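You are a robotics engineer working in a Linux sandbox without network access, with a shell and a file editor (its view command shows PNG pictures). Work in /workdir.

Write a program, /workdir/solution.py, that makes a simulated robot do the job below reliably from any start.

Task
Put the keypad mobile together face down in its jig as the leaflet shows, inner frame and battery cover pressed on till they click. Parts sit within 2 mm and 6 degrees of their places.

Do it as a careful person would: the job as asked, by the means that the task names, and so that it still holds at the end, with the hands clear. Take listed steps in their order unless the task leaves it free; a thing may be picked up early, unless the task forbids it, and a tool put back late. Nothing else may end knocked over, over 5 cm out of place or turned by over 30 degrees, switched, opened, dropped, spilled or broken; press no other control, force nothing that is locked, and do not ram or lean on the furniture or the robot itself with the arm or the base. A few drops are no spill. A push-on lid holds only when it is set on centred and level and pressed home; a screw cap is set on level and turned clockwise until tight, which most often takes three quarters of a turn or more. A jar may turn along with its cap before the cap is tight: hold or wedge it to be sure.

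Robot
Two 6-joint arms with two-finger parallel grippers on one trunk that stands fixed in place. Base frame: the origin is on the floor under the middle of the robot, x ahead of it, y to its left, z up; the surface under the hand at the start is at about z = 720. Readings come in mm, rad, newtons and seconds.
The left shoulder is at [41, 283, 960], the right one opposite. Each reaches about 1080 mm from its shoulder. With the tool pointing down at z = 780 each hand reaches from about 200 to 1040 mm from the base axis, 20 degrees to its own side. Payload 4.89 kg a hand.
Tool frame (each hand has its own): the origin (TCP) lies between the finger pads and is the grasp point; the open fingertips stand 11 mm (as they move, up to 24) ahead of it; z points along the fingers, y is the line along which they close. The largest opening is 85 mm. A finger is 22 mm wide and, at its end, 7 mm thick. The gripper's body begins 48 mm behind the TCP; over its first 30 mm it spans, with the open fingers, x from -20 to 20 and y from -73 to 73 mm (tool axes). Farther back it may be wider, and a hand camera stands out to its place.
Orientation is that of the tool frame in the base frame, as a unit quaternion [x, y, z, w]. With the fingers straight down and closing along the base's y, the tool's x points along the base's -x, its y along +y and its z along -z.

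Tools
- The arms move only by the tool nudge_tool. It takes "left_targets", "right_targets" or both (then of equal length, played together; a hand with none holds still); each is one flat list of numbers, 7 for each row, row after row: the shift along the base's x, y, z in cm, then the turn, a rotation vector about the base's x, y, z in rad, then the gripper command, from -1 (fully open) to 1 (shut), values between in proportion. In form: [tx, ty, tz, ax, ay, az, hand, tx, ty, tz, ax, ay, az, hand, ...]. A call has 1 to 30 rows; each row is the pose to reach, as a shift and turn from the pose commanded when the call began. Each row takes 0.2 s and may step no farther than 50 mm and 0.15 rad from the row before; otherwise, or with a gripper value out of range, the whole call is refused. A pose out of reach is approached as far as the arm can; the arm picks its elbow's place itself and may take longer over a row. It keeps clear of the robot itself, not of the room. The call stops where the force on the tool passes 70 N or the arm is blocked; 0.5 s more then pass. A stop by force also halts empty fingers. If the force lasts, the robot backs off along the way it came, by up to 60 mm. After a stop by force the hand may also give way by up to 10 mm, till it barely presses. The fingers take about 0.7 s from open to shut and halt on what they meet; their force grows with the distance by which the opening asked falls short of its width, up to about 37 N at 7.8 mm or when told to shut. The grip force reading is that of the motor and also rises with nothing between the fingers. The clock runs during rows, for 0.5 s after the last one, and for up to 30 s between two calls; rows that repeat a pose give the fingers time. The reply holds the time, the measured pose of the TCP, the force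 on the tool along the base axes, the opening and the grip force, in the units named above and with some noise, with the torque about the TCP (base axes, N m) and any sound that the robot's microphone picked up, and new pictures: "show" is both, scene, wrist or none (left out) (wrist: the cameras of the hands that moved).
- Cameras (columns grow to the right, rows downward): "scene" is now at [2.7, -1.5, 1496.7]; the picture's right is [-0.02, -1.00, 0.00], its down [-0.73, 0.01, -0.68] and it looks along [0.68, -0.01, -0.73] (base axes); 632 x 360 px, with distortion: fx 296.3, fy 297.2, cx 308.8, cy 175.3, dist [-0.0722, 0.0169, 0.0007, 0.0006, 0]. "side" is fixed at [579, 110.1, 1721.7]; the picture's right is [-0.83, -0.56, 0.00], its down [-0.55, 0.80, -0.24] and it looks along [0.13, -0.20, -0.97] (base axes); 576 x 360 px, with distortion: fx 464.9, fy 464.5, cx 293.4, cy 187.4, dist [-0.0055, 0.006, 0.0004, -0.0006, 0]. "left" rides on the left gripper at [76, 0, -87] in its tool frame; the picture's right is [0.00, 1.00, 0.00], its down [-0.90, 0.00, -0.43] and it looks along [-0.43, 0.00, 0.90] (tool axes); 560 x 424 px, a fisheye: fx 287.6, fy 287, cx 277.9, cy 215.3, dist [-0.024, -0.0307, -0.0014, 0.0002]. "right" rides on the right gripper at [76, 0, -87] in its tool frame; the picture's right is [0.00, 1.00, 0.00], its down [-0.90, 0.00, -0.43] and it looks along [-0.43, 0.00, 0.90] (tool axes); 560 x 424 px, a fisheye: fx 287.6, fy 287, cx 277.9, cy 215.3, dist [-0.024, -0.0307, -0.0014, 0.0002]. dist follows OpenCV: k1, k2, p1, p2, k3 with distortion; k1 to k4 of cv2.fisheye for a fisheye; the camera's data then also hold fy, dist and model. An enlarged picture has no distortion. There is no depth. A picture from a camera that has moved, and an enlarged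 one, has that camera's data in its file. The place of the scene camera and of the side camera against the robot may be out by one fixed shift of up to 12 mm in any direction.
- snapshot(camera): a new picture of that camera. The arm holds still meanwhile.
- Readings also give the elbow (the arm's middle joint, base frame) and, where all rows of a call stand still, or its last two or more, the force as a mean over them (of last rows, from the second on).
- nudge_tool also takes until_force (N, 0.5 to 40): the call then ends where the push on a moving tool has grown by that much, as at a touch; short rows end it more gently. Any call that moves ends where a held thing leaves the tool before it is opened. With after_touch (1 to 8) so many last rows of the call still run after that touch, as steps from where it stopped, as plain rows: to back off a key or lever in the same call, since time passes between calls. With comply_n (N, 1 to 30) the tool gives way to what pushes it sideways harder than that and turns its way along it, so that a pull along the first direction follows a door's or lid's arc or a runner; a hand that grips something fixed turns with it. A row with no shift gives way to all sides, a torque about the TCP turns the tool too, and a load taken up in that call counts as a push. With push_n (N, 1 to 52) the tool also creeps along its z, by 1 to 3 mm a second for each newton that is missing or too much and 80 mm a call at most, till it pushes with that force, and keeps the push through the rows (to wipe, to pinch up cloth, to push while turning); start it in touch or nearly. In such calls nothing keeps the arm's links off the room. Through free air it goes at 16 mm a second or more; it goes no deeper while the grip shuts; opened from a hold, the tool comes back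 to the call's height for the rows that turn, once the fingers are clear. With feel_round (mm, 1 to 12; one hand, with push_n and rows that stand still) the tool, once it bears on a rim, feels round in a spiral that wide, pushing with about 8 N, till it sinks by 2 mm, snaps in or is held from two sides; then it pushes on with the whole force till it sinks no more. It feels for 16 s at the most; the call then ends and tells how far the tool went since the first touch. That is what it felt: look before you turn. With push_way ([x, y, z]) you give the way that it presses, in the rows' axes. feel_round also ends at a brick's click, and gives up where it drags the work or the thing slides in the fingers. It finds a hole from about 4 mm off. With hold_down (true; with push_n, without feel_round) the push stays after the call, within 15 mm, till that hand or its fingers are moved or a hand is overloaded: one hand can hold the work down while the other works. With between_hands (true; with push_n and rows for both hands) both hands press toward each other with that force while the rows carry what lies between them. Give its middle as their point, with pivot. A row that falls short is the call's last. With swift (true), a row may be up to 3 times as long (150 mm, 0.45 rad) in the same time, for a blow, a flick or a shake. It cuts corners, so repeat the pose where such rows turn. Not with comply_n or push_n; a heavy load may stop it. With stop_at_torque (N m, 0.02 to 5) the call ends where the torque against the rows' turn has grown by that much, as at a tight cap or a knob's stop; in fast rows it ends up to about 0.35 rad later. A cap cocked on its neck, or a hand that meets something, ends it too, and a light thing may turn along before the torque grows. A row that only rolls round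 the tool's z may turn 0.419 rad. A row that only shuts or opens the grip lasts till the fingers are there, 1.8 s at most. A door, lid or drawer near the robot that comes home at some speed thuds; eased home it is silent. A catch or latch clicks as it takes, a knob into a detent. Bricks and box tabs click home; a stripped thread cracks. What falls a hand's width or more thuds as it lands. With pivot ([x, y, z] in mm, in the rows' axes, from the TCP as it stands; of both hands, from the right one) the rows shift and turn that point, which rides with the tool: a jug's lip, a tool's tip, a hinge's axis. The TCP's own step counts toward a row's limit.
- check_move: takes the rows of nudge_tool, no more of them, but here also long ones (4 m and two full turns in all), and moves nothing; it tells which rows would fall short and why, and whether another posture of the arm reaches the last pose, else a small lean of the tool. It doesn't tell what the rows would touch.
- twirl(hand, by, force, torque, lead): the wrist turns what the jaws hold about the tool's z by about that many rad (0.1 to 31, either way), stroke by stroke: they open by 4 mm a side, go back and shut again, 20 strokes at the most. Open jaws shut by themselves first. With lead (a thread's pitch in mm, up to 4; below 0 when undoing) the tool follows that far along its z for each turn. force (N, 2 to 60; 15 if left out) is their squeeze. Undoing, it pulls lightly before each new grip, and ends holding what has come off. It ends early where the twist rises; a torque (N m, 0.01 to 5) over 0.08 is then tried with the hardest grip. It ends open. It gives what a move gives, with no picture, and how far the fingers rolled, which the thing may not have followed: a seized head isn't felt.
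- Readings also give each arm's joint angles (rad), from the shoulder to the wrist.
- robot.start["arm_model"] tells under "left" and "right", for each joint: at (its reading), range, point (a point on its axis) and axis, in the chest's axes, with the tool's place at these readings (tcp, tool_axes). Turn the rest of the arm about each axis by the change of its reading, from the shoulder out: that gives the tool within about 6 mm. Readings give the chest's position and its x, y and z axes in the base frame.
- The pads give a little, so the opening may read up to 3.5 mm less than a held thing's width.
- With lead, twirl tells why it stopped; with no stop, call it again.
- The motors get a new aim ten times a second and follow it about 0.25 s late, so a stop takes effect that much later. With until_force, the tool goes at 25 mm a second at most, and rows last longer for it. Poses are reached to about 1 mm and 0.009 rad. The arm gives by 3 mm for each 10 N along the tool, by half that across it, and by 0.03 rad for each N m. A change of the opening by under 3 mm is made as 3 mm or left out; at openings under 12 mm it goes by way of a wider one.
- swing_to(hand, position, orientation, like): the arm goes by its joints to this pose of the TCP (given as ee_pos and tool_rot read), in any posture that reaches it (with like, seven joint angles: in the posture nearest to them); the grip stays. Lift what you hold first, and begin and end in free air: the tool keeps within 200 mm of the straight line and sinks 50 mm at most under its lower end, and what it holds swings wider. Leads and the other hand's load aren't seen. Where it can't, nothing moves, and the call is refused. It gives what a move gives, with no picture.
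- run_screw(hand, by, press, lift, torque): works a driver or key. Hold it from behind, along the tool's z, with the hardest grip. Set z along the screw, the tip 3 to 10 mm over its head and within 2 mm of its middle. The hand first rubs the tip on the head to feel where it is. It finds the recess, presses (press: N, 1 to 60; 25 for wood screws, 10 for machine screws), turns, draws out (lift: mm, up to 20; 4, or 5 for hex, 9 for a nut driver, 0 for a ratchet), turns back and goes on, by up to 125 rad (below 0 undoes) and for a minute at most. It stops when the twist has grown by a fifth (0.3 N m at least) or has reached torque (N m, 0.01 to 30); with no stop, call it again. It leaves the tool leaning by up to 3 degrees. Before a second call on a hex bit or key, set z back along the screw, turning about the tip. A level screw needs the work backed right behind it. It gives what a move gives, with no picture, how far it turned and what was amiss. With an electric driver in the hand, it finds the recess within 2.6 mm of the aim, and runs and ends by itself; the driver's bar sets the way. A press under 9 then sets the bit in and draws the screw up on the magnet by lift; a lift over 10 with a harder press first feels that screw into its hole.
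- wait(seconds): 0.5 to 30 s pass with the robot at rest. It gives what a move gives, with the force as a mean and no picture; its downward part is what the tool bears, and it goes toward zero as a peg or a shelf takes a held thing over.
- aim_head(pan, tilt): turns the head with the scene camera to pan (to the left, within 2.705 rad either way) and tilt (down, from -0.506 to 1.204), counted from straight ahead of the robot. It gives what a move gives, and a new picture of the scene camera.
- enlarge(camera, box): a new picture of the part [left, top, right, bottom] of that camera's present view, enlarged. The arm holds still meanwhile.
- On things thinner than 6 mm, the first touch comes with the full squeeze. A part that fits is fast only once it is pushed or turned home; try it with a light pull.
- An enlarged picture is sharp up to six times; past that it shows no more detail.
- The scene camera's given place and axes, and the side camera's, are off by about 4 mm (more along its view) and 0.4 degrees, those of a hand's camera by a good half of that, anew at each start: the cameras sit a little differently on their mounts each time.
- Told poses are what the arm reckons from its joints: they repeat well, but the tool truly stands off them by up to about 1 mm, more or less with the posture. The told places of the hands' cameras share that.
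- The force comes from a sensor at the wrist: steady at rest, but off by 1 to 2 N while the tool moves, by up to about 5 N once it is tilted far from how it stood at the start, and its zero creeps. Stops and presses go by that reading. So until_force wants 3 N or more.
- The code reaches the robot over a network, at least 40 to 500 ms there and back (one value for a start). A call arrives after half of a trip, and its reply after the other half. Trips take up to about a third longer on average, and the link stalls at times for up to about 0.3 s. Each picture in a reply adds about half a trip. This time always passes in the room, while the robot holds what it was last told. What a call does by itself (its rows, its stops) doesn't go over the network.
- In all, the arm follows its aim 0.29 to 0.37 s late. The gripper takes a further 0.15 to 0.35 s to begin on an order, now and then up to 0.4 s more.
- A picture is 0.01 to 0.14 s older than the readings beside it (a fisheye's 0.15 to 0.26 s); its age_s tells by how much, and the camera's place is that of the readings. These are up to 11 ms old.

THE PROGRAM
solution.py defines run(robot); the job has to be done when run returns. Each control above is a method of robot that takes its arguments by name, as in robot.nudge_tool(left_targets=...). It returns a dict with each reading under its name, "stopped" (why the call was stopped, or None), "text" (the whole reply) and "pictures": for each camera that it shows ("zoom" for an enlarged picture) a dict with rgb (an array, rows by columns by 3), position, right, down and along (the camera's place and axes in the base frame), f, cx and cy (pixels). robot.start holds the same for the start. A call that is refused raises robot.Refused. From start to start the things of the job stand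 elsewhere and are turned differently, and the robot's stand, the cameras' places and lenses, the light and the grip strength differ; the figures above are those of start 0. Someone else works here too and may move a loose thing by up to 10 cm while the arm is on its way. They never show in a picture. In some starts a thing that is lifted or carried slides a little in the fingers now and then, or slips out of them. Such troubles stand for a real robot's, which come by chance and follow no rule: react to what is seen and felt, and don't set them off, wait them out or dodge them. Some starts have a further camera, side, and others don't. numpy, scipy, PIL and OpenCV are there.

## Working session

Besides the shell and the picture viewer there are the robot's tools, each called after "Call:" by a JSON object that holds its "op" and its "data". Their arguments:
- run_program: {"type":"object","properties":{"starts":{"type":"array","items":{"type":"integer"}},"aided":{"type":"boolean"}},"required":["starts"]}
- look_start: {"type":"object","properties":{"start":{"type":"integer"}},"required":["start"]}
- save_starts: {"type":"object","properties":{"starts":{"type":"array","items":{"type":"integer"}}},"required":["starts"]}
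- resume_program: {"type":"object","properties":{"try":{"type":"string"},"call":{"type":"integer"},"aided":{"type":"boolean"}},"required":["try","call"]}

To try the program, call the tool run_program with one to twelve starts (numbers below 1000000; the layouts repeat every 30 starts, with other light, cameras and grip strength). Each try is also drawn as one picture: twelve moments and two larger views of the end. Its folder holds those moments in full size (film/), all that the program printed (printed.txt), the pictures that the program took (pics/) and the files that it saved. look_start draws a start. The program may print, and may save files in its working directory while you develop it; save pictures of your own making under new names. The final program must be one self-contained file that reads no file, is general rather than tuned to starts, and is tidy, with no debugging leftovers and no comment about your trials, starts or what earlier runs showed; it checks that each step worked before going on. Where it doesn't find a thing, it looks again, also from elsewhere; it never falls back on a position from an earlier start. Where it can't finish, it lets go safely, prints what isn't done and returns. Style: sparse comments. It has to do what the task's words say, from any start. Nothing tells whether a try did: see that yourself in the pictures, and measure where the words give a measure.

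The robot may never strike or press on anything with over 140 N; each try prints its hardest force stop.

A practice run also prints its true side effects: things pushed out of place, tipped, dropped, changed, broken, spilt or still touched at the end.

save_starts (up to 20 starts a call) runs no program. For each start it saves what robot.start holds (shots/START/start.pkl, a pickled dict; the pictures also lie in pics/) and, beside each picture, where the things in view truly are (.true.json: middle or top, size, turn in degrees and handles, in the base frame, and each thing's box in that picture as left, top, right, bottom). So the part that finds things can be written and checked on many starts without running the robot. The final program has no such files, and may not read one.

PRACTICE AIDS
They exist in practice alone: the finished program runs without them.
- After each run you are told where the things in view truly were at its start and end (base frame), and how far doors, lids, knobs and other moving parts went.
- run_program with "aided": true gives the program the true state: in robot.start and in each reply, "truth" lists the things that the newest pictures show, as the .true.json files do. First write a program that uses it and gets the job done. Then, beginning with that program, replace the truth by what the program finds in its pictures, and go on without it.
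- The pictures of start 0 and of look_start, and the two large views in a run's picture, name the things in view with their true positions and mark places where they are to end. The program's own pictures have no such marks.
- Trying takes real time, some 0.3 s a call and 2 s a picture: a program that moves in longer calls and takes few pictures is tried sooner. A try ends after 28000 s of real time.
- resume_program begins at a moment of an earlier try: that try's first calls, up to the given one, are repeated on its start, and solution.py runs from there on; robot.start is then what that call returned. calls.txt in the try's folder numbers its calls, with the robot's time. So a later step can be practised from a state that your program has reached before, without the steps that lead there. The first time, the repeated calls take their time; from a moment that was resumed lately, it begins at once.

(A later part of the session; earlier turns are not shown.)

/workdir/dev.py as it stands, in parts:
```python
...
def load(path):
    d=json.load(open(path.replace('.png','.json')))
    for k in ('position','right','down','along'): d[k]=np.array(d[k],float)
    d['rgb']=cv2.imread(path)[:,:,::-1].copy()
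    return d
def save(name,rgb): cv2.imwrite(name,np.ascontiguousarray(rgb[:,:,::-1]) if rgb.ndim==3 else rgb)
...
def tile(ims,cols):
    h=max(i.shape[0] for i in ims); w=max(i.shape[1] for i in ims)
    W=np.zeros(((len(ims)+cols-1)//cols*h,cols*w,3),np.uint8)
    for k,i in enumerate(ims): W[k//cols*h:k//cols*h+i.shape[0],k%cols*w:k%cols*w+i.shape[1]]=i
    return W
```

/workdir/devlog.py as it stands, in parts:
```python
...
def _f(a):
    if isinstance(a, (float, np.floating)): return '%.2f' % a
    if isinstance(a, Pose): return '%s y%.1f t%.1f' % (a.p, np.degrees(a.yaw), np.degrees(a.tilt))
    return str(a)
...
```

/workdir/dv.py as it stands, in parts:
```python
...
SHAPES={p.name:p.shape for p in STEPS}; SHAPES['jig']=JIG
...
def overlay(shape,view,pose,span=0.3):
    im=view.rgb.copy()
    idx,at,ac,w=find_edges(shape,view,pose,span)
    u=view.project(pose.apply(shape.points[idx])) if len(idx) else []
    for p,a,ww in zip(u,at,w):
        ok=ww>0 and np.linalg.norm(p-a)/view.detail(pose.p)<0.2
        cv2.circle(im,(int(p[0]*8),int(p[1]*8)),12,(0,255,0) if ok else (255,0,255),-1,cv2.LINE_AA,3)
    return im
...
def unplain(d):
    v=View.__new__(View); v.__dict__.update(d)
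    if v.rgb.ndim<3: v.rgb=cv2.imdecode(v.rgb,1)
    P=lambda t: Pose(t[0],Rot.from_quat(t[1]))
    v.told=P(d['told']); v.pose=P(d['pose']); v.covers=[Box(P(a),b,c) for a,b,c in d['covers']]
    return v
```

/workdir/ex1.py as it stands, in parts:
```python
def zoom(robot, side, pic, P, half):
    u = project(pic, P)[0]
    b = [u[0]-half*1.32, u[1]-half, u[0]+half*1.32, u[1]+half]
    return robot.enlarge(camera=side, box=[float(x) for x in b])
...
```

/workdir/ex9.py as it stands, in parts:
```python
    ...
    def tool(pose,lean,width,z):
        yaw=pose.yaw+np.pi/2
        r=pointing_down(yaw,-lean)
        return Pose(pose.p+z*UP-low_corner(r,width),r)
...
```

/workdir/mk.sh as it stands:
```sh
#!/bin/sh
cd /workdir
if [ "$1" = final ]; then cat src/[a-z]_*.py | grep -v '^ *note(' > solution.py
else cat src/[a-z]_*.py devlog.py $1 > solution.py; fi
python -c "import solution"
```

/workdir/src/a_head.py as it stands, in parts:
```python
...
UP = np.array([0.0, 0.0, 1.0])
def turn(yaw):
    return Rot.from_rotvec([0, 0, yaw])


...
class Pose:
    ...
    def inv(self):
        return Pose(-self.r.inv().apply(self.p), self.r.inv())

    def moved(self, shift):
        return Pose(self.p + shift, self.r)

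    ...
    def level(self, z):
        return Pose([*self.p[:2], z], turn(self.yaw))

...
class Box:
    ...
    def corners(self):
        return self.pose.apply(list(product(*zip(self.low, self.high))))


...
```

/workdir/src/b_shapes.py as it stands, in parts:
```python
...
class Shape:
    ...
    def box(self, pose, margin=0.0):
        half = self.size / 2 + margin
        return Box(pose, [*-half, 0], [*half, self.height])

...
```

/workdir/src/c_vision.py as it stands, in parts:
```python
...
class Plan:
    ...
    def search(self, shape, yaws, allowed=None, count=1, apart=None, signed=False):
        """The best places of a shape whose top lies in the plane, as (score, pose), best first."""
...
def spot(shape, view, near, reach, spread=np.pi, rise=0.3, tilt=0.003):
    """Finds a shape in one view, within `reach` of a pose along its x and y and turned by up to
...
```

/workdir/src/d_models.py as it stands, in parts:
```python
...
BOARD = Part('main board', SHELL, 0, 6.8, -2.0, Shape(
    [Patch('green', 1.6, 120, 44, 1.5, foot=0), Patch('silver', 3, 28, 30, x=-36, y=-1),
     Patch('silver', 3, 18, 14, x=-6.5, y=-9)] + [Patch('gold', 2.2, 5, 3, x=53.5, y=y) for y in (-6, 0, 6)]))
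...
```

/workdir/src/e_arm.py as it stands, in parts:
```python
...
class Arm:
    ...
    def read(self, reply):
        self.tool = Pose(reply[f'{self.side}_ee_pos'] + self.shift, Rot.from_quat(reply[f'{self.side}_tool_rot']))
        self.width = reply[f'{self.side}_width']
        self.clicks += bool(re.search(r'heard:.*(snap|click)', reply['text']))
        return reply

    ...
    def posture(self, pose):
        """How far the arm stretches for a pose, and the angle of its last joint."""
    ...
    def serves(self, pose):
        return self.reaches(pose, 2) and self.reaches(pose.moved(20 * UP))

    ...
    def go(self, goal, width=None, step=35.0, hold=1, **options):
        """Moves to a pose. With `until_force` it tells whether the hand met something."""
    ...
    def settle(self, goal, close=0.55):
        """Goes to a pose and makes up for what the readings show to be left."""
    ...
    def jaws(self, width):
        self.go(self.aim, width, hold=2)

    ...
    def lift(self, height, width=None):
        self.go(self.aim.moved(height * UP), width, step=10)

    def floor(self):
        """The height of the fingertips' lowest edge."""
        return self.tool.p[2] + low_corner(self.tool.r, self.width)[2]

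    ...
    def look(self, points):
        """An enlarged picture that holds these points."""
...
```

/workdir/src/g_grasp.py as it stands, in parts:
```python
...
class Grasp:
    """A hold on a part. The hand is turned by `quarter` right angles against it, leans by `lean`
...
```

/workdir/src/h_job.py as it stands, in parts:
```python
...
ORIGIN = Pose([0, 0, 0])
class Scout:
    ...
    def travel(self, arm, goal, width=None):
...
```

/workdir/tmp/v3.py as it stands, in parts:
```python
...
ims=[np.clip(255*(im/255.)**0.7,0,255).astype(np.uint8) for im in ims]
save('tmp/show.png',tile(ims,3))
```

Call:
{"op": "resume_program", "data": {"try": "024_start2", "call": 247}}

```text
start 2: the program ran to its end; ended at 535 s after 11 calls; force stops 0; side effects: none; picture: runs/028_start2/film.png
truly, at the start (base frame, mm): blue front shell middle [747.0, -59.0, 725.0], turned 31.0 degrees; red earpiece middle [942.0, 190.0, 722.0], turned -142.0 degrees; silver charging socket middle [645.0, 174.0, 722.0], turned -68.0 degrees; white display middle [818.0, 121.0, 722.0], turned 126.0 degrees; grey keypad middle [943.0, 329.0, 723.0], turned -33.0 degrees; green main board middle [1010.0, 84.0, 730.0], turned -95.0 degrees; yellow torch lamp middle [830.0, 243.0, 723.0], turned 52.0 degrees; black phone camera middle [713.0, 24.0, 723.0], turned -6.0 degrees; gold vibration motor middle [766.0, 219.0, 723.0], turned 23.0 degrees; orange ringer middle [990.0, 176.0, 723.0], turned -100.0 degrees; keypad mobile battery middle [733.0, 96.0, 723.0], turned -71.0 degrees; grey inner frame middle [771.0, 341.0, 725.0], turned -88.0 degrees; blue battery cover middle [636.0, 272.0, 724.0], turned -85.0 degrees; brown mailer right inner wall middle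 [772.0, 517.0, 721.0], turned to 0.0 degrees (shut 90.0, open 0.0); brown mailer right front ear middle [687.0, 590.0, 721.0], turned to -0.0 degrees (shut 90.0, open 0.0); brown mailer right wall top middle [772.0, 549.0, 721.0], turned to 0.0 degrees (shut 90.0, open 0.0)
truly, at the end (base frame, mm): blue front shell middle [890.0, 120.0, 741.0], turned -90.0 degrees; red earpiece middle [890.0, 174.0, 740.0], turned 90.0 degrees; silver charging socket middle [891.0, 65.0, 740.0], turned -90.0 degrees; white display middle [890.0, 145.0, 740.0], turned -90.0 degrees; grey keypad middle [890.0, 97.0, 740.0], turned -90.0 degrees; green main board middle [1005.0, 82.0, 730.0], turned -92.0 degrees; yellow torch lamp middle [830.0, 243.0, 723.0], turned 52.0 degrees; black phone camera middle [713.0, 24.0, 723.0], turned -6.0 degrees; gold vibration motor middle [766.0, 219.0, 723.0], turned 23.0 degrees; orange ringer middle [990.0, 176.0, 723.0], turned -100.0 degrees; keypad mobile battery middle [733.0, 96.0, 723.0], turned -71.0 degrees; grey inner frame middle [771.0, 341.0, 725.0], turned -88.0 degrees; blue battery cover middle [636.0, 272.0, 724.0], turned -85.0 degrees; keypad mobile leaflet middle [1187.0, 66.0, 853.0], turned -83.0 degrees; label feeder middle [966.0, 455.0, 757.0], turned -90.0 degrees; return label middle [923.0, 455.0, 795.0], turned -90.0 degrees
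truly, parts that move: brown mailer right inner wall turns from 90 (shut) to 0 (open) degrees: 0 at the start, 0 to 0 on the way, 0 at the end; brown mailer right front ear turns from 90 (shut) to 0 (open) degrees: -0 at the start, -0 to -0 on the way, -0 at the end; brown mailer right wall top turns from 90 (shut) to 0 (open) degrees: 0 at the start, 0 to 0 on the way, 0 at the end
(np.float64(782.5089865394991), np.float64(0.1057705370455855)) (np.float64(809.1016244920017), np.float64(0.5486350695150832))
before [1010.25   84.14  727.83] y-94.5 t0.2 0.83
touch [1011.34   84.02  748.44] floor 3.30 [-1.1  0.8  2.1] [-0.01 -0.02 -0.01] None 80.5
push [1013.14   84.02  747.54] floor 2.61 [-4.1  2.   5.2] [ 0.1  -0.08  0.1 ] None 81.2
turn [1016.94   86.32  748.14] floor 1.74 [ 1.9  4.4 14.4] [ 0.34  0.14 -0.27] None 76.3
after [1005.47   81.96  727.89] y-92.3 t0.3 0.75
real 15s cpu 2s
```

```bash
cd /workdir; cat > t2.py <<'E'
from dv import *
T=pickle.load(open('alltruth.pkl','rb'))
st=pickle.load(open('shots/0/start.pkl','rb'))
class R: start=st
arms=[Arm(R,s) for s in ('left','right')]
cases=[(s,T[s]['green main board']['centre'],T[s]['green main board']['yaw']) for s in (2,4,5,7,8,10,12,13,18)]+[('w',[1012,0,730],-90),('w',[1020,30,730],-95)]
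for s,c,yaw in cases:
    pose=Pose([c[0],c[1],728],turn(np.radians(yaw)))
    out=[]
    for L,S in ((38,30),(45,30),(45,42),(52,42)):
        best=None
        for sk in range(0,45,2):
            for arm in arms:
                for q,lean,shift,skew in product((0,2),(L,),(S,-S,0),(sk,-sk)):
                    g=Grasp(BOARD,arm,True,-4,q,np.radians(lean),shift,np.radians(skew))
                    if arm.serves(g.tool(pose,g.skew)): best=best or (sk,arm.side[0],q,shift)
            if best: break
        out.append(best)
    print(s,c,yaw,out)
E
python t2.py
```

```text
2 [1010.0, 84.0, 730.0] -95.0 [(26, 'l', 2, 30), (22, 'l', 2, 30), (22, 'l', 2, 42), (20, 'l', 2, 42)]
4 [962.0, 119.0, 730.0] -102.0 [(10, 'l', 2, -30), (10, 'l', 2, -30), (4, 'r', 0, 42), (2, 'r', 0, 42)]
5 [935.0, -24.0, 730.0] -68.0 [(0, 'l', 2, 30), (0, 'l', 2, 30), (0, 'l', 2, 42), (0, 'l', 2, 42)]
7 [996.0, -15.0, 730.0] -92.0 [(18, 'r', 0, 30), (14, 'r', 0, 30), (12, 'r', 0, 42), (10, 'r', 0, 42)]
8 [935.0, -10.0, 730.0] -90.0 [(0, 'l', 2, 30), (0, 'l', 2, 30), (0, 'l', 2, 42), (0, 'l', 2, 42)]
10 [968.0, 75.0, 730.0] -85.0 [(0, 'l', 2, 30), (0, 'l', 2, 30), (0, 'l', 2, 42), (0, 'l', 2, 42)]
12 [992.0, 73.0, 730.0] -85.0 [(6, 'l', 2, 30), (4, 'l', 2, 30), (2, 'l', 2, 42), (2, 'l', 2, 42)]
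13 [997.0, 54.0, 730.0] -95.0 [(22, 'l', 2, 30), (20, 'l', 2, 30), (18, 'l', 2, 42), (16, 'l', 2, 42)]
18 [973.0, 84.0, 730.0] -92.0 [(6, 'l', 2, 30), (4, 'l', 2, 30), (4, 'l', 2, 42), (4, 'l', 2, 42)]
w [1012, 0, 730] -90 [(34, 'l', 2, 30), (28, 'l', 2, 30), (26, 'l', 2, 42), (22, 'l', 2, 42)]
w [1020, 30, 730] -95 [(40, 'l', 2, 30), (32, 'r', 0, 30), (28, 'r', 0, 42), (24, 'r', 0, 42)]
```

```bash
cd /workdir; cat > ex9.py <<'E'

RESUME=('024_start2',247)
def experiment(job):
    part=BOARD; bench=job.bench; arm=job.arms[0]
    known=bench.loose[part]
    def pic(tag,known,rise=0.3,tilt=0.003):
        v=arm.look(part.shape.box(known,12).corners())
        p,m=spot(part.shape,v,known,12,0.5,rise,tilt)
        print(tag,_f(p),'%.2f'%m,'in tool',_f(g.tool(ORIGIN,g.skew)@arm.tool.inv()@p),arm.width)
        return p
    g=Grasp(BOARD,arm,True,-4.5,2,np.radians(45),30,np.radians(24))
    g.width=(44+11*np.sin(g.skew))/np.cos(g.skew)
    print(arm.posture(g.tool(known,g.skew)),g.opening,g.width)
    job.travel(arm,g.tool(known,g.skew).moved(45*UP),g.opening)
    pose=pic('before',known).level(728)
    arm.go(g.tool(pose,g.skew).moved(10*UP))
    arm.settle(g.tool(pose,g.skew))
    pic('down',pose)
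    arm.jaws(0); print('floor',arm.floor()-728)
    pose=pic('shut',pose,1,0.05)
    held=arm.tool.inv()@pose
    arm.lift(40); pic('up',arm.tool@held,1,0.05)
    arm.go(arm.aim.moved([-150,0,0]),step=25); pic('moved',arm.tool@held,1,0.05)
    arm.robot.wait(seconds=20); pic('later',arm.tool@held,1,0.05)
E
./mk.sh ex9.py
```

```text
(no output)
```

Call:
{"op": "resume_program", "data": {"try": "024_start2", "call": 247}}

```text
start 2: the program ran to its end; ended at 558 s after 16 calls; force stops 0; side effects: kp board is still touched; picture: runs/029_start2/film.png
truly, at the start (base frame, mm): blue front shell middle [747.0, -59.0, 725.0], turned 31.0 degrees; red earpiece middle [942.0, 190.0, 722.0], turned -142.0 degrees; silver charging socket middle [645.0, 174.0, 722.0], turned -68.0 degrees; white display middle [818.0, 121.0, 722.0], turned 126.0 degrees; grey keypad middle [943.0, 329.0, 723.0], turned -33.0 degrees; green main board middle [1010.0, 84.0, 730.0], turned -95.0 degrees; yellow torch lamp middle [830.0, 243.0, 723.0], turned 52.0 degrees; black phone camera middle [713.0, 24.0, 723.0], turned -6.0 degrees; gold vibration motor middle [766.0, 219.0, 723.0], turned 23.0 degrees; orange ringer middle [990.0, 176.0, 723.0], turned -100.0 degrees; keypad mobile battery middle [733.0, 96.0, 723.0], turned -71.0 degrees; grey inner frame middle [771.0, 341.0, 725.0], turned -88.0 degrees; blue battery cover middle [636.0, 272.0, 724.0], turned -85.0 degrees; brown mailer right inner wall middle [772.0, 517.0, 721.0], turned to 0.0 degrees (shut 90.0, open 0.0); brown mailer right front ear middle [687.0, 590.0, 721.0], turned to -0.0 degrees (shut 90.0, open 0.0); brown mailer right wall top middle [772.0, 549.0, 721.0], turned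 to 0.0 degrees (shut 90.0, open 0.0)
truly, at the end (base frame, mm): blue front shell middle [890.0, 120.0, 741.0], turned -90.0 degrees; red earpiece middle [890.0, 174.0, 740.0], turned 90.0 degrees; silver charging socket middle [891.0, 65.0, 740.0], turned -90.0 degrees; white display middle [890.0, 145.0, 740.0], turned -90.0 degrees; grey keypad middle [890.0, 97.0, 740.0], turned -90.0 degrees; green main board middle [866.0, 85.0, 767.0], turned -82.0 degrees; yellow torch lamp middle [830.0, 243.0, 723.0], turned 52.0 degrees; black phone camera middle [713.0, 24.0, 723.0], turned -6.0 degrees; gold vibration motor middle [766.0, 219.0, 723.0], turned 23.0 degrees; orange ringer middle [990.0, 176.0, 723.0], turned -100.0 degrees; keypad mobile battery middle [733.0, 96.0, 723.0], turned -71.0 degrees; grey inner frame middle [771.0, 341.0, 725.0], turned -88.0 degrees; blue battery cover middle [636.0, 272.0, 724.0], turned -85.0 degrees; main board rest middle [1010.0, 85.0, 724.0], turned -93.0 degrees; keypad mobile leaflet middle [1187.0, 66.0, 853.0], turned -83.0 degrees; return label middle [923.0, 455.0, 795.0], turned -90.0 degrees
truly, parts that move: brown mailer right inner wall turns from 90 (shut) to 0 (open) degrees: 0 at the start, 0 to 0 on the way, 0 at the end; brown mailer right front ear turns from 90 (shut) to 0 (open) degrees: -0 at the start, -0 to -0 on the way, -0 at the end; brown mailer right wall top turns from 90 (shut) to 0 (open) degrees: 0 at the start, 0 to 0 on the way, 0 at the end
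(np.float64(803.6213651875353), np.float64(2.0186742201150807)) 67.81075383760827 53.06151179265996
before [1010.18   84.26  728.12] y-94.4 t0.0 0.92 in tool [  2.03   0.1  -44.65] y0.8 t0.2 68.4
down [1010.21   84.05  728.26] y-94.4 t0.1 0.98 in tool [0.78 0.16 0.92] y-0.2 t0.2 68.4
floor -3.6031311860799633
shut [1014.98   83.73  728.61] y-85.8 t2.8 0.98 in tool [ 0.12  4.69 -0.61] y8.6 t3.1 48.1
up [1016.76   85.55  765.3 ] y-82.4 t6.7 0.96 in tool [-1.52  6.31 -2.12] y11.9 t6.9 46.1
moved [866.28  85.15 765.75] y-82.3 t6.7 0.97 in tool [-1.52  6.33 -2.17] y12.0 t6.9 46.1
later [866.35  85.17 765.64] y-82.2 t6.8 0.97 in tool [-1.54  6.4  -2.28] y12.1 t7.0 46.1
real 35s cpu 2s
```

```bash
cd /workdir; cat > lastpics.py <<'E'
import sys,glob
from PIL import Image
fs=sorted(glob.glob(f'/workdir/runs/{sys.argv[1]}*/pics/*zoom.png'))[-int(sys.argv[2]):]
ims=[Image.open(f).resize((480,480)) for f in fs]
c=3; r=(len(ims)+c-1)//c
o=Image.new('RGB',(480*c,480*r))
for k,i in enumerate(ims): o.paste(i,(480*(k%c),480*(k//c)))
o.save('/workdir/tmp/a.png')
E
python lastpics.py 029 6
```

```text
(no output)
```

View /workdir/tmp/a.png

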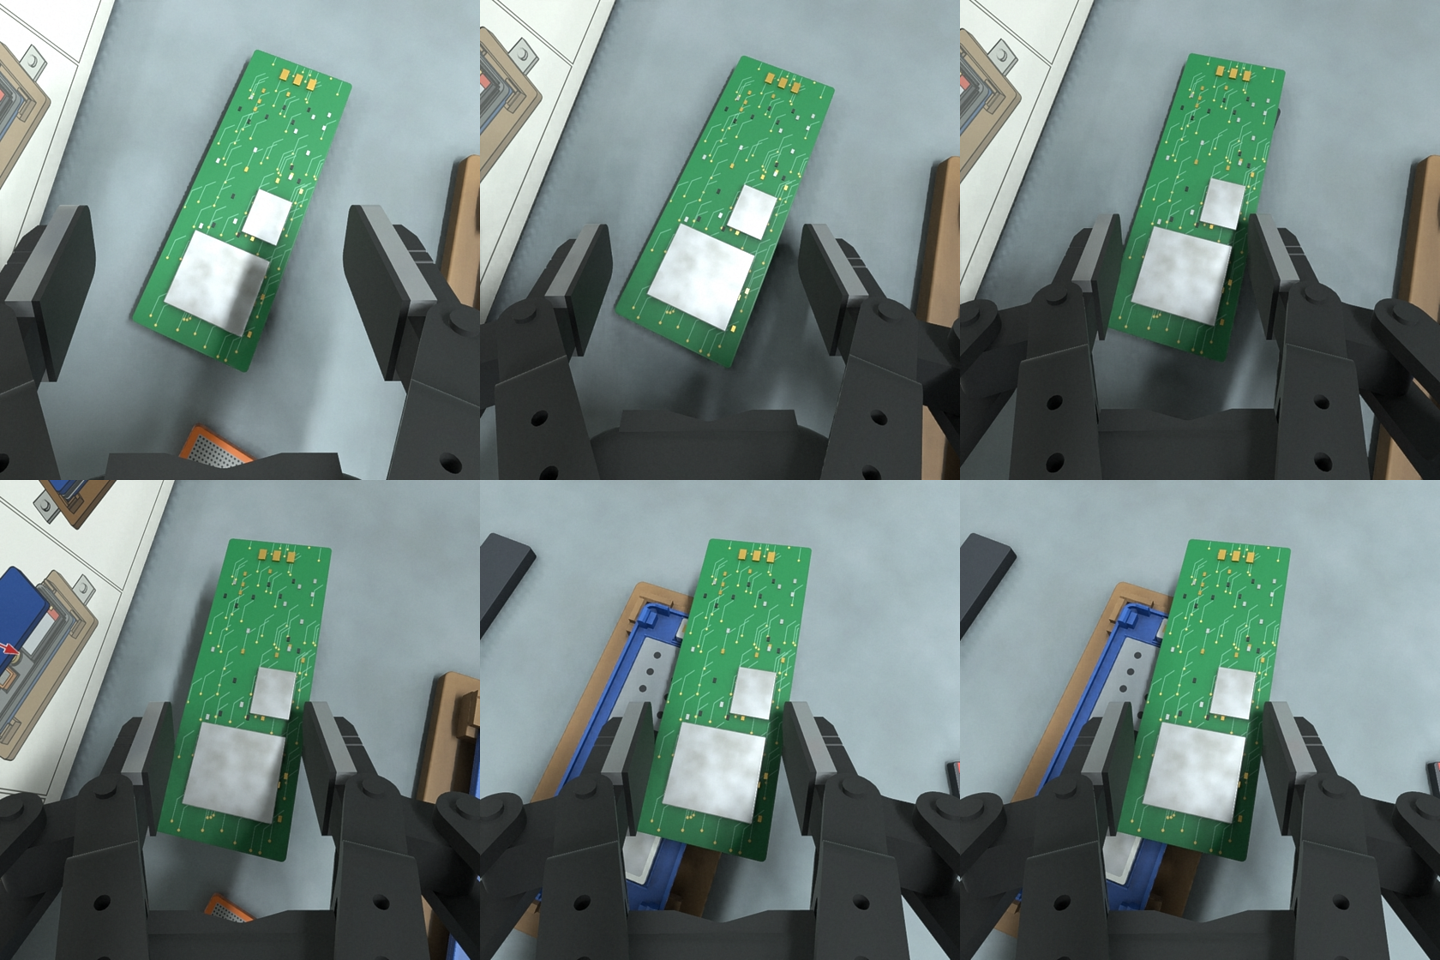

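```bash
cd /workdir; python - <<'E'
s=open('ex9.py').read()
i=s.index("    pic('down',pose)")
s=s[:i]+'''    for k in range(5):
        arm.jaws(43); print('floor',arm.floor()-728)
        pose=pic('shut',pose,1,0.05)
        arm.jaws(arm.width+6)
        pose=pic('open',pose,1,0.05)
'''
s=s.replace('-4.5','-5.5')
open('ex9.py','w').write(s)
E
./mk.sh ex9.py
```

```text
(no output)
```

Call:
{"op": "resume_program", "data": {"try": "024_start2", "call": 247}}

```text
start 2: the program ran to its end; ended at 554 s after 27 calls; force stops 0; side effects: none; picture: runs/030_start2/film.png
truly, at the start (base frame, mm): blue front shell middle [747.0, -59.0, 725.0], turned 31.0 degrees; red earpiece middle [942.0, 190.0, 722.0], turned -142.0 degrees; silver charging socket middle [645.0, 174.0, 722.0], turned -68.0 degrees; white display middle [818.0, 121.0, 722.0], turned 126.0 degrees; grey keypad middle [943.0, 329.0, 723.0], turned -33.0 degrees; green main board middle [1010.0, 84.0, 730.0], turned -95.0 degrees; yellow torch lamp middle [830.0, 243.0, 723.0], turned 52.0 degrees; black phone camera middle [713.0, 24.0, 723.0], turned -6.0 degrees; gold vibration motor middle [766.0, 219.0, 723.0], turned 23.0 degrees; orange ringer middle [990.0, 176.0, 723.0], turned -100.0 degrees; keypad mobile battery middle [733.0, 96.0, 723.0], turned -71.0 degrees; grey inner frame middle [771.0, 341.0, 725.0], turned -88.0 degrees; blue battery cover middle [636.0, 272.0, 724.0], turned -85.0 degrees; brown mailer right inner wall middle [772.0, 517.0, 721.0], turned to 0.0 degrees (shut 90.0, open 0.0); brown mailer right front ear middle [687.0, 590.0, 721.0], turned to -0.0 degrees (shut 90.0, open 0.0); brown mailer right wall top middle [772.0,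 549.0, 721.0], turned to 0.0 degrees (shut 90.0, open 0.0)
truly, at the end (base frame, mm): blue front shell middle [890.0, 120.0, 741.0], turned -90.0 degrees; red earpiece middle [890.0, 174.0, 740.0], turned 90.0 degrees; silver charging socket middle [891.0, 65.0, 740.0], turned -90.0 degrees; white display middle [890.0, 145.0, 740.0], turned -90.0 degrees; grey keypad middle [890.0, 97.0, 740.0], turned -90.0 degrees; green main board middle [1014.0, 83.0, 730.0], turned -86.0 degrees; yellow torch lamp middle [830.0, 243.0, 723.0], turned 52.0 degrees; black phone camera middle [713.0, 24.0, 723.0], turned -6.0 degrees; gold vibration motor middle [766.0, 219.0, 723.0], turned 23.0 degrees; orange ringer middle [990.0, 176.0, 723.0], turned -100.0 degrees; keypad mobile battery middle [733.0, 96.0, 723.0], turned -71.0 degrees; grey inner frame middle [771.0, 341.0, 725.0], turned -88.0 degrees; blue battery cover middle [636.0, 272.0, 724.0], turned -85.0 degrees; main board rest middle [1010.0, 84.0, 724.0], turned -94.0 degrees; keypad mobile leaflet middle [1187.0, 66.0, 853.0], turned -83.0 degrees; label feeder middle [966.0, 455.0, 757.0], turned -90.0 degrees
truly, parts that move: brown mailer right inner wall turns from 90 (shut) to 0 (open) degrees: 0 at the start, 0 to 0 on the way, 0 at the end; brown mailer right front ear turns from 90 (shut) to 0 (open) degrees: -0 at the start, -0 to -0 on the way, -0 at the end; brown mailer right wall top turns from 90 (shut) to 0 (open) degrees: 0 at the start, 0 to 0 on the way, 0 at the end
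(np.float64(803.7137381578032), np.float64(2.0186742201150807)) 67.81075383760827 53.06151179265996
before [1010.19   84.3   728.04] y-94.4 t0.0 0.92 in tool [  1.77   0.14 -43.88] y0.7 t0.2 68.4
floor -5.500793733919181
shut [1014.36   83.19  728.41] y-86.8 t1.6 1.00 in tool [1.15 4.12 0.3 ] y7.5 t1.8 49.1
open [1014.26   83.24  728.48] y-86.6 t0.2 0.96 in tool [1.1  4.12 1.18] y7.7 t0.5 55.6
floor -6.110197412449679
shut [1014.59   83.29  728.54] y-85.9 t0.8 0.98 in tool [1.01 4.55 1.03] y8.4 t1.0 49.1
open [1014.64   83.32  728.48] y-85.9 t0.2 0.96 in tool [0.98 4.61 0.97] y8.4 t0.4 55.6
floor -6.108765954181422
shut [1014.69   83.18  728.53] y-85.8 t0.9 0.98 in tool [1.12 4.65 1.02] y8.5 t1.1 49.1
open [1014.72   83.16  728.48] y-85.7 t0.2 0.94 in tool [1.14 4.69 0.97] y8.5 t0.4 55.6
floor -6.108765954181422
shut [1014.72   82.98  728.55] y-85.7 t0.8 0.98 in tool [1.32 4.69 1.03] y8.5 t1.1 49.1
open [1014.75   83.    728.56] y-85.7 t0.2 0.95 in tool [1.29 4.71 1.04] y8.6 t0.5 54.7
floor -6.108765954181422
shut [1014.75   82.82  728.63] y-85.7 t0.9 0.98 in tool [1.47 4.73 1.11] y8.6 t1.1 49.1
open [1014.71   82.83  728.4 ] y-85.7 t0.2 0.97 in tool [1.46 4.78 0.98] y8.6 t0.5 55.6
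real 36s cpu 4s
```

```bash
cd /workdir; sed -n '/== camera/,$p' runs/024_start5/notes.txt | grep -v 'guide\|sight jig' | cut -c1-160 | sed -n 18,60p; grep -B8 -A12 'left the tool' runs/024_start6/notes.txt | cut -c1-160 | head -40;  grep -B4 -A3 'left the tool' runs/024_start2/notes.txt | cut -c1-160 | head -12
```

```text
[316]   spot#62 search camera [842.72 -39.48 728.05] y-60.5 t1.2 d [ 2.79 40.31  0.25] m 0.57
[316]   spot#63 search camera [839.21 -39.93 750.03] y-60.6 t0.6 d [-0.72 39.86  0.33] m 0.69
[319]   spot#64 examine camera [839.83 -39.99 750.91] y-89.4 t10.9 d [ 0.62 -0.06  0.88] m 0.98
[323]   spot#65 examine camera [839.78 -40.25 749.31] y-87.3 t5.7 d [ 0.57 -0.31 -0.72] m 0.96
[323] examined camera [840.04 -40.47 749.33] y-88.5 t8.9 0.95 0.89
[323] plan 30.00 right False q 2 lean 0.00 shift 0.00 skew 0.00
[327]   spot#66 aim_at camera [839.81 -40.79 749.43] y-90.0 t8.9 d [-0.23 -0.32  0.1 ] m 0.91
[332] gripped 12.40 h 0.53 floor 749.36
[339] plan 1.75 right True q 1 lean 0.00 shift 0.00 skew 0.00
[343]   spot#67 aim_at camera [730.78 -79.53 720.08] y-90.5 t0.0 d [0.85 0.26 0.08] m 0.94
[347] gripped 12.00 h 1.01 floor 719.74
[348]   spot#68 in_hand camera [730.64 -78.88 719.75] y-90.3 t0.0 d [0.21 0.19 0.  ] m 0.84
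[355]   spot#70 in_hand camera [840.21 -39.06 756.93] y0.4 t0.4 d [-0.01  0.08 -0.02] m 0.73
[355] slid [-0.01  0.08 -0.02] y0.0 t0.1
[358] proud camera [ 0.66 -0.23  1.76]
[367]   spot#72 check camera [840.12 -40.39 750.1 ] y-89.7 t0.0 d [ 0.11 -0.59 -0.01] m 0.84
[367] sits camera [0.59 0.11 1.89] y0.1 t0.1 high 1.90 m 0.84
[370]   spot#74 check camera [840.28 -40.35 749.76] y-89.3 t0.0 d [ 0.26 -0.63 -0.01] m 0.80
[370] sits camera [0.63 0.26 1.89] y0.4 t0.0 high 1.90 m 0.80
[374]   spot#76 check camera [840.69 -40.12 749.86] y-89.2 t0.0 d [ 0.31 -0.33  0.03] m 0.66
[374] sits camera [0.33 0.31 1.93] y0.7 t0.0 high 1.90 m 0.66
[374] TROUBLE the camera does not sit in its place
[374] -- find camera
[378]   spot#77 search camera [845.86 -39.67 720.1 ] y0.4 t0.0 d [5.99 0.05 0.1 ] m 0.57
[378]   spot#78 search camera [843.18 -40.17 728.01] y-52.4 t0.6 d [ 3.25 39.62  0.21] m 0.55
[378]   spot#79 search camera [840.23 -40.67 750.04] y-88.3 t0.7 d [ 0.3  39.12  0.34] m 0.59
[381]   spot#80 examine camera [840.34 -40.26 750.97] y-89.6 t10.8 d [0.11 0.41 0.93] m 0.96
[385]   spot#81 examine camera [840.33 -40.08 748.9 ] y-89.6 t4.7 d [ 0.09  0.59 -1.14] m 0.97
[385] examined camera [840.33 -40.65 749.48] y-91.4 t8.5 0.89 0.89
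[385] plan 30.00 right False q 2 lean 0.00 shift 0.00 skew 0.00
[389]   spot#82 aim_at camera [840.07 -40.66 749.54] y-89.6 t8.5 d [-0.26 -0.01  0.07] m 0.94
[393] gripped 0.00 h 2.68 floor 749.06
[394] TROUBLE the fingers missed the camera
[394] plan 31.00 left False q 0 lean 0.00 shift 0.00 skew 0.00
[399]   spot#83 aim_at camera [840.86 -39.93 749.31] y-90.7 t8.5 d [ 0.8   0.73 -0.18] m 0.87
[407] gripped 11.20 h 0.89 floor 749.50
[410]   STOP stopped in row 5 (left hand): the held thing left the tool; the commanded pose is now the measured one
[410] TROUBLE the left arm was stopped (stopped in row 5 (left hand): the held thing left the tool; the commanded pose is now the measured one)
[413] -- find camera
[418]   spot#84 search camera [722.27 -92.5  720.04] y-3.4 t0.1 d [-29.9  -20.59   0.04] m 0.44
[418]   spot#85 search camera [853.32 -22.93 727.82] y-91.0 t0.3 d [13.39 56.87  0.02] m 0.35
[418]   spot#86 search camera [838.89 -79.76 749.32] y-89.3 t0.4 d [-1.04  0.03 -0.38] m 0.35
[421]   spot#87 examine camera [726.08 -95.13 720.31] y-17.5 t1.8 d [ 3.81 -2.62  0.27] m 0.28
[132]   guide [-0.13  0.58  0.2 ] y-0.1 t0.0 0.81
[132]   spot#25 check charging socket [740.88  14.9  737.84] y-90.0 t0.0 d [-0.18 -0.33 -0.01] m 0.99
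[132] sits charging socket [ 0.33 -0.18  0.05] y-0.0 t0.0 high 0.05 m 0.99
[132] == display
[132] plan 3.53 left True q 2 lean 0.00 shift 0.00 skew 0.00
[137]   spot#26 aim_at display [761.81 221.25 720.5 ] y102.5 t0.0 d [-0.5  -0.29  0.5 ] m 1.00
[141] gripped 36.00 h 0.74 floor 720.23
[142]   spot#27 in_hand display [761.46 220.99 720.24] y102.5 t0.4 d [-0.06  0.23  0.01] m 0.82
[143]   STOP stopped in row 2 (left hand): the held thing left the tool; the commanded pose is now the measured one
[143] TROUBLE the left arm was stopped (stopped in row 2 (left hand): the held thing left the tool; the commanded pose is now the measured one)
[146] -- find display
[150]   spot#28 search display [762.41 221.01 719.85] y102.5 t0.2 d [ 1.34  0.5  -0.15] m 1.00
[150]   spot#29 search display [741.37  94.83 731.4 ] y-90.5 t5.2 d [ 0.92 24.65  3.6 ] m 0.43
[150]   spot#30 search display [746.91 102.01 741.68] y-180.0 t1.7 d [ 6.45 31.82  2.18] m 0.44
[153]   spot#31 examine display [762.1  221.14 720.96] y102.4 t0.3 d [-0.31  0.13  1.11] m 1.00
[157]   spot#32 examine display [762.18 221.8  718.88] y103.3 t3.1 d [-0.23  0.79 -0.97] m 0.72
[157] examined display [762.16 221.01 720.68] y102.4 t0.3 0.81 1.00
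[157] plan 5.03 left True q 0 lean 0.00 shift 0.00 skew 0.00
[161]   spot#33 aim_at display [762.1  220.82 720.59] y102.4 t0.1 d [-0.06 -0.19  0.59] m 1.00
[168] gripped 36.00 h 0.94 floor 720.14
[169]   spot#34 in_hand display [762.16 221.3  720.14] y102.1 t0.2 d [ 0.1  -0.04  0.  ] m 0.58
[175]   spot#35 sight jig [740.55  70.52 720.13] y-90.0 t0.0 d [0.09 0.34 0.13] m 0.83
--
[424]   guide [-0.26 -0.28 -0.  ] y-0.1 t0.0 0.88
[424]   spot#85 check ringer [740.09  91.94 748.16] y-90.0 t0.1 d [-0.04 -0.07  0.01] m 0.91
[424] sits ringer [ 0.07 -0.04  0.21] y0.1 t0.1 high 0.20 m 0.91
[424] == battery
[424] plan 2.18 left True q 0 lean 0.00 shift 0.00 skew 0.00
[428]   spot#86 aim_at battery [ 753.39 -146.55  720.24] y-15.2 t0.0 d [ 1.85 -1.94  0.24] m 0.86
[434] gripped 44.00 h 1.76 floor 720.18
[435]   spot#87 in_hand battery [ 753.09 -146.41  720.19] y-15.5 t0.2 d [0.07 0.09 0.01] m 0.85
[438]   STOP stopped in row 8 (left hand): the held thing left the tool; the commanded pose is now the measured one
[438] TROUBLE the left arm was stopped (stopped in row 8 (left hand): the held thing left the tool; the commanded pose is now the measured one)
[441] -- find battery
[445]   spot#88 search battery [747.82 -56.31 721.89] y-54.9 t1.6 d [  2.65 -34.92   1.89] m 0.90
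[445]   spot#89 search battery [737.09 115.52 729.62] y-88.9 t1.5 d [-3.37 45.33  1.82] m 0.55
[445]   spot#90 search battery [789.58  90.46 750.6 ] y-90.5 t1.4 d [49.12 20.27  0.9 ] m 0.55
[449]   spot#91 examine battery [748.2  -56.3  722.51] y-54.9 t3.5 d [0.39 0.01 0.62] m 0.96
[453]   spot#92 examine battery [747.48 -55.93 722.92] y-54.8 t3.5 d [-0.33  0.38  1.03] m 0.91
[453] examined battery [748.09 -55.78 723.53] y-54.8 t5.1 0.63 1.00
[138] plan 3.76 left True q 2 lean 0.00 shift -4.00 skew 0.00
[142]   spot#26 aim_at display [817.9  121.53 720.53] y126.2 t0.0 d [ 0.21 -0.01  0.53] m 1.00
[146] gripped 36.00 h 0.64 floor 720.04
[147]   spot#27 in_hand display [817.81 120.91 720.05] y126.5 t0.4 d [ 0.35 -0.51  0.01] m 0.87
[150]   STOP stopped in row 11 (left hand): the held thing left the tool; the commanded pose is now the measured one
[150] TROUBLE the left arm was stopped (stopped in row 11 (left hand): the held thing left the tool; the commanded pose is now the measured one)
[153] -- find display
[157]   spot#28 search display [839.66 128.18 721.78] y-179.2 t1.1 d [-14.78  -5.14   1.78] m 0.88
[157]   spot#29 search display [839.59 128.01 724.56] y-179.9 t3.0 d [-50.83   7.65  -3.24] m 0.92
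--
[311] gripped 0.00 h 0.80 floor 720.16
[312] TROUBLE the fingers missed the main board
```

```bash
cd /workdir; python - <<'E'
import glob,re,collections,numpy as np
S=collections.defaultdict(list); C=collections.defaultdict(list)
for f in glob.glob('runs/02[24]_start*/notes.txt'):
    bad=False
    for l in open(f):
        if '== ' in l: bad=False
        if 'TROUBLE' in l: bad=True
        m=re.search(r'spot#\d+ (\w+) ([a-z ]+) \[.* m ([\d.]+)',l)
        if m and not bad: S[m[1],m[2]].append(float(m[3]))
        m=re.search(r'^\[39\]\s+charted ([a-z ]+) ([\d.]+)',l)
        if m: C[m[1]].append(float(m[2]))
for w in ('aim_at','in_hand','check','sight'):
    print(w,{n:(min(v),round(float(np.median(v)),2)) for (ww,n),v in S.items() if ww==w})
print({n:(min(v),round(float(np.median(v)),2)) for n,v in C.items()})
E
grep -h 'charted' runs/024_start5/notes.txt | tail -12; grep -A12 '== inner frame' runs/024_start6/notes.txt | cut -c1-150
```

```text
aim_at {'front shell': (0.87, 0.9), 'earpiece': (0.99, 1.0), 'charging socket': (0.86, 0.93), 'display': (0.84, 0.99), 'keypad': (0.93, 0.99), 'main board': (0.8, 0.84), 'inner frame': (0.46, 0.7), 'camera': (0.86, 0.92), 'vibration motor': (1.0, 1.0), 'torch lamp': (0.97, 0.98), 'ringer': (1.0, 1.0), 'battery': (0.86, 0.92), 'battery cover': (0.89, 0.93)}
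in_hand {'front shell': (0.58, 0.85), 'earpiece': (0.86, 0.99), 'charging socket': (0.88, 0.95), 'display': (0.52, 0.78), 'keypad': (0.74, 0.81), 'main board': (0.66, 0.83), 'inner frame': (0.67, 0.94), 'camera': (0.68, 0.75), 'vibration motor': (1.0, 1.0), 'torch lamp': (0.78, 0.93), 'ringer': (0.97, 0.97), 'battery': (0.85, 0.95), 'battery cover': (0.88, 0.91)}
check {'front shell': (0.91, 0.93), 'earpiece': (0.68, 0.87), 'charging socket': (0.91, 0.96), 'display': (0.95, 0.97), 'keypad': (0.84, 0.92), 'main board': (0.89, 0.92), 'inner frame': (0.93, 0.95), 'camera': (0.64, 0.82), 'vibration motor': (0.86, 0.86), 'torch lamp': (0.88, 0.93), 'ringer': (0.91, 0.93), 'battery cover': (0.98, 0.98), 'battery': (0.99, 0.99)}
sight {'jig': (0.83, 1.0)}
{'battery cover': (0.82, 0.85), 'charging socket': (0.76, 0.79), 'front shell': (0.77, 0.84), 'keypad': (0.68, 0.76), 'display': (0.72, 0.74), 'main board': (0.71, 0.78), 'torch lamp': (0.63, 0.7), 'ringer': (0.62, 0.67), 'earpiece': (0.45, 0.59), 'battery': (0.49, 0.56), 'vibration motor': (0.48, 0.56), 'inner frame': (0.43, 0.49), 'camera': (0.33, 0.56)}
[465]   charted vibration motor 0.43 [ 993. -119.  720.] y0.0 t0.0
[479]   charted battery cover 0.86 [674.  90. 720.] y-91.6 t0.0
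[479]   charted torch lamp 0.67 [ 880. -187.  720.] y50.0 t0.0
[479]   charted ringer 0.65 [ 631.54 -123.08  720.  ] y0.0 t0.0
[479]   charted battery 0.60 [ 814.62 -340.    720.  ] y36.0 t0.0
[479]   charted vibration motor 0.51 [ 993. -118.  720.] y0.0 t0.0
[493]   charted battery cover 0.84 [674.  90. 720.] y-91.6 t0.0
[493]   charted torch lamp 0.71 [ 880. -187.  720.] y50.0 t0.0
[493]   charted ringer 0.68 [ 631.54 -123.08  720.  ] y0.0 t0.0
[493]   charted vibration motor 0.61 [ 994. -119.  720.] y0.0 t0.0
[493]   charted battery 0.34 [ 813.08 -338.46  720.  ] y36.0 t0.0
[493]   charted camera 0.22 [859. 273. 720.] y0.0 t0.0
[258] == inner frame
[258] plan 3.78 left True q 0 lean 0.00 shift 0.00 skew 0.00
[262]   spot#51 aim_at inner frame [ 647.83 -156.28  720.15] y92.0 t0.0 d [-4.17  3.72  0.15] m 0.60
[262] plan 3.78 left True q 0 lean 0.00 shift 0.00 skew 0.00
[267]   spot#52 aim_at inner frame [ 647.95 -156.75  720.01] y91.9 t0.0 d [ 0.12 -0.48  0.01] m 0.46
[267] TROUBLE the inner frame is not where it was
[267] -- find inner frame
[272]   spot#53 search inner frame [641.75 -78.68 721.26] y-88.1 t2.6 d [-6.08 77.6   1.26] m 0.81
[275]   spot#54 examine inner frame [642.46 -77.73 721.11] y-88.0 t0.5 d [ 0.71  0.95 -0.15] m 1.00
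[279]   spot#55 examine inner frame [642.27 -77.89 719.7 ] y-88.0 t1.9 d [ 0.52  0.78 -1.56] m 0.88
[279] examined inner frame [642.37 -77.72 720.54] y-88.1 t0.4 0.96 1.00
[279] plan 3.74 right True q 0 lean 0.00 shift 0.00 skew 0.00
[283]   spot#56 aim_at inner frame [642.65 -77.92 720.25] y-87.9 t0.1 d [ 0.29 -0.2   0.25] m 0.93
```

```bash
cd /workdir; grep -h 'aim_at inner frame' runs/02[24]*/notes.txt | cut -c1-140; python - <<'E'
import subprocess,re,glob
from dv import *
ims=[]
P=lambda t: Pose(t[0],Rot.from_quat(t[1]))
for run in ('024_start6','022_start0','024_start5'):
    L=pickle.load(open(f'runs/{run}/log.pkl','rb'))['log']
    for i,e in enumerate(L):
        if e['name']=='inner frame' and e['who']=='aim_at':
            v=unplain(e['view']); im=overlay(SHAPES[e['name']],v,P(e['pose']))
            cv2.putText(im,'%s %d %.2f'%(run,i,e['match']),(4,16),0,0.5,(255,255,0),1,cv2.LINE_AA); ims.append(im)
save('tmp/show.png',tile(ims[:6],3))
E
```

```text
[264]   spot#50 aim_at inner frame [671.79 188.12 720.36] y7.7 t0.1 d [ 1.79 -1.88  0.36] m 0.89
[247]   spot#45 aim_at inner frame [ 686.58 -257.49  720.32] y34.3 t0.0 d [2.58 0.51 0.32] m 0.79
[262]   spot#51 aim_at inner frame [ 647.83 -156.28  720.15] y92.0 t0.0 d [-4.17  3.72  0.15] m 0.60
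[267]   spot#52 aim_at inner frame [ 647.95 -156.75  720.01] y91.9 t0.0 d [ 0.12 -0.48  0.01] m 0.46
[283]   spot#56 aim_at inner frame [642.65 -77.92 720.25] y-87.9 t0.1 d [ 0.29 -0.2   0.25] m 0.93
```

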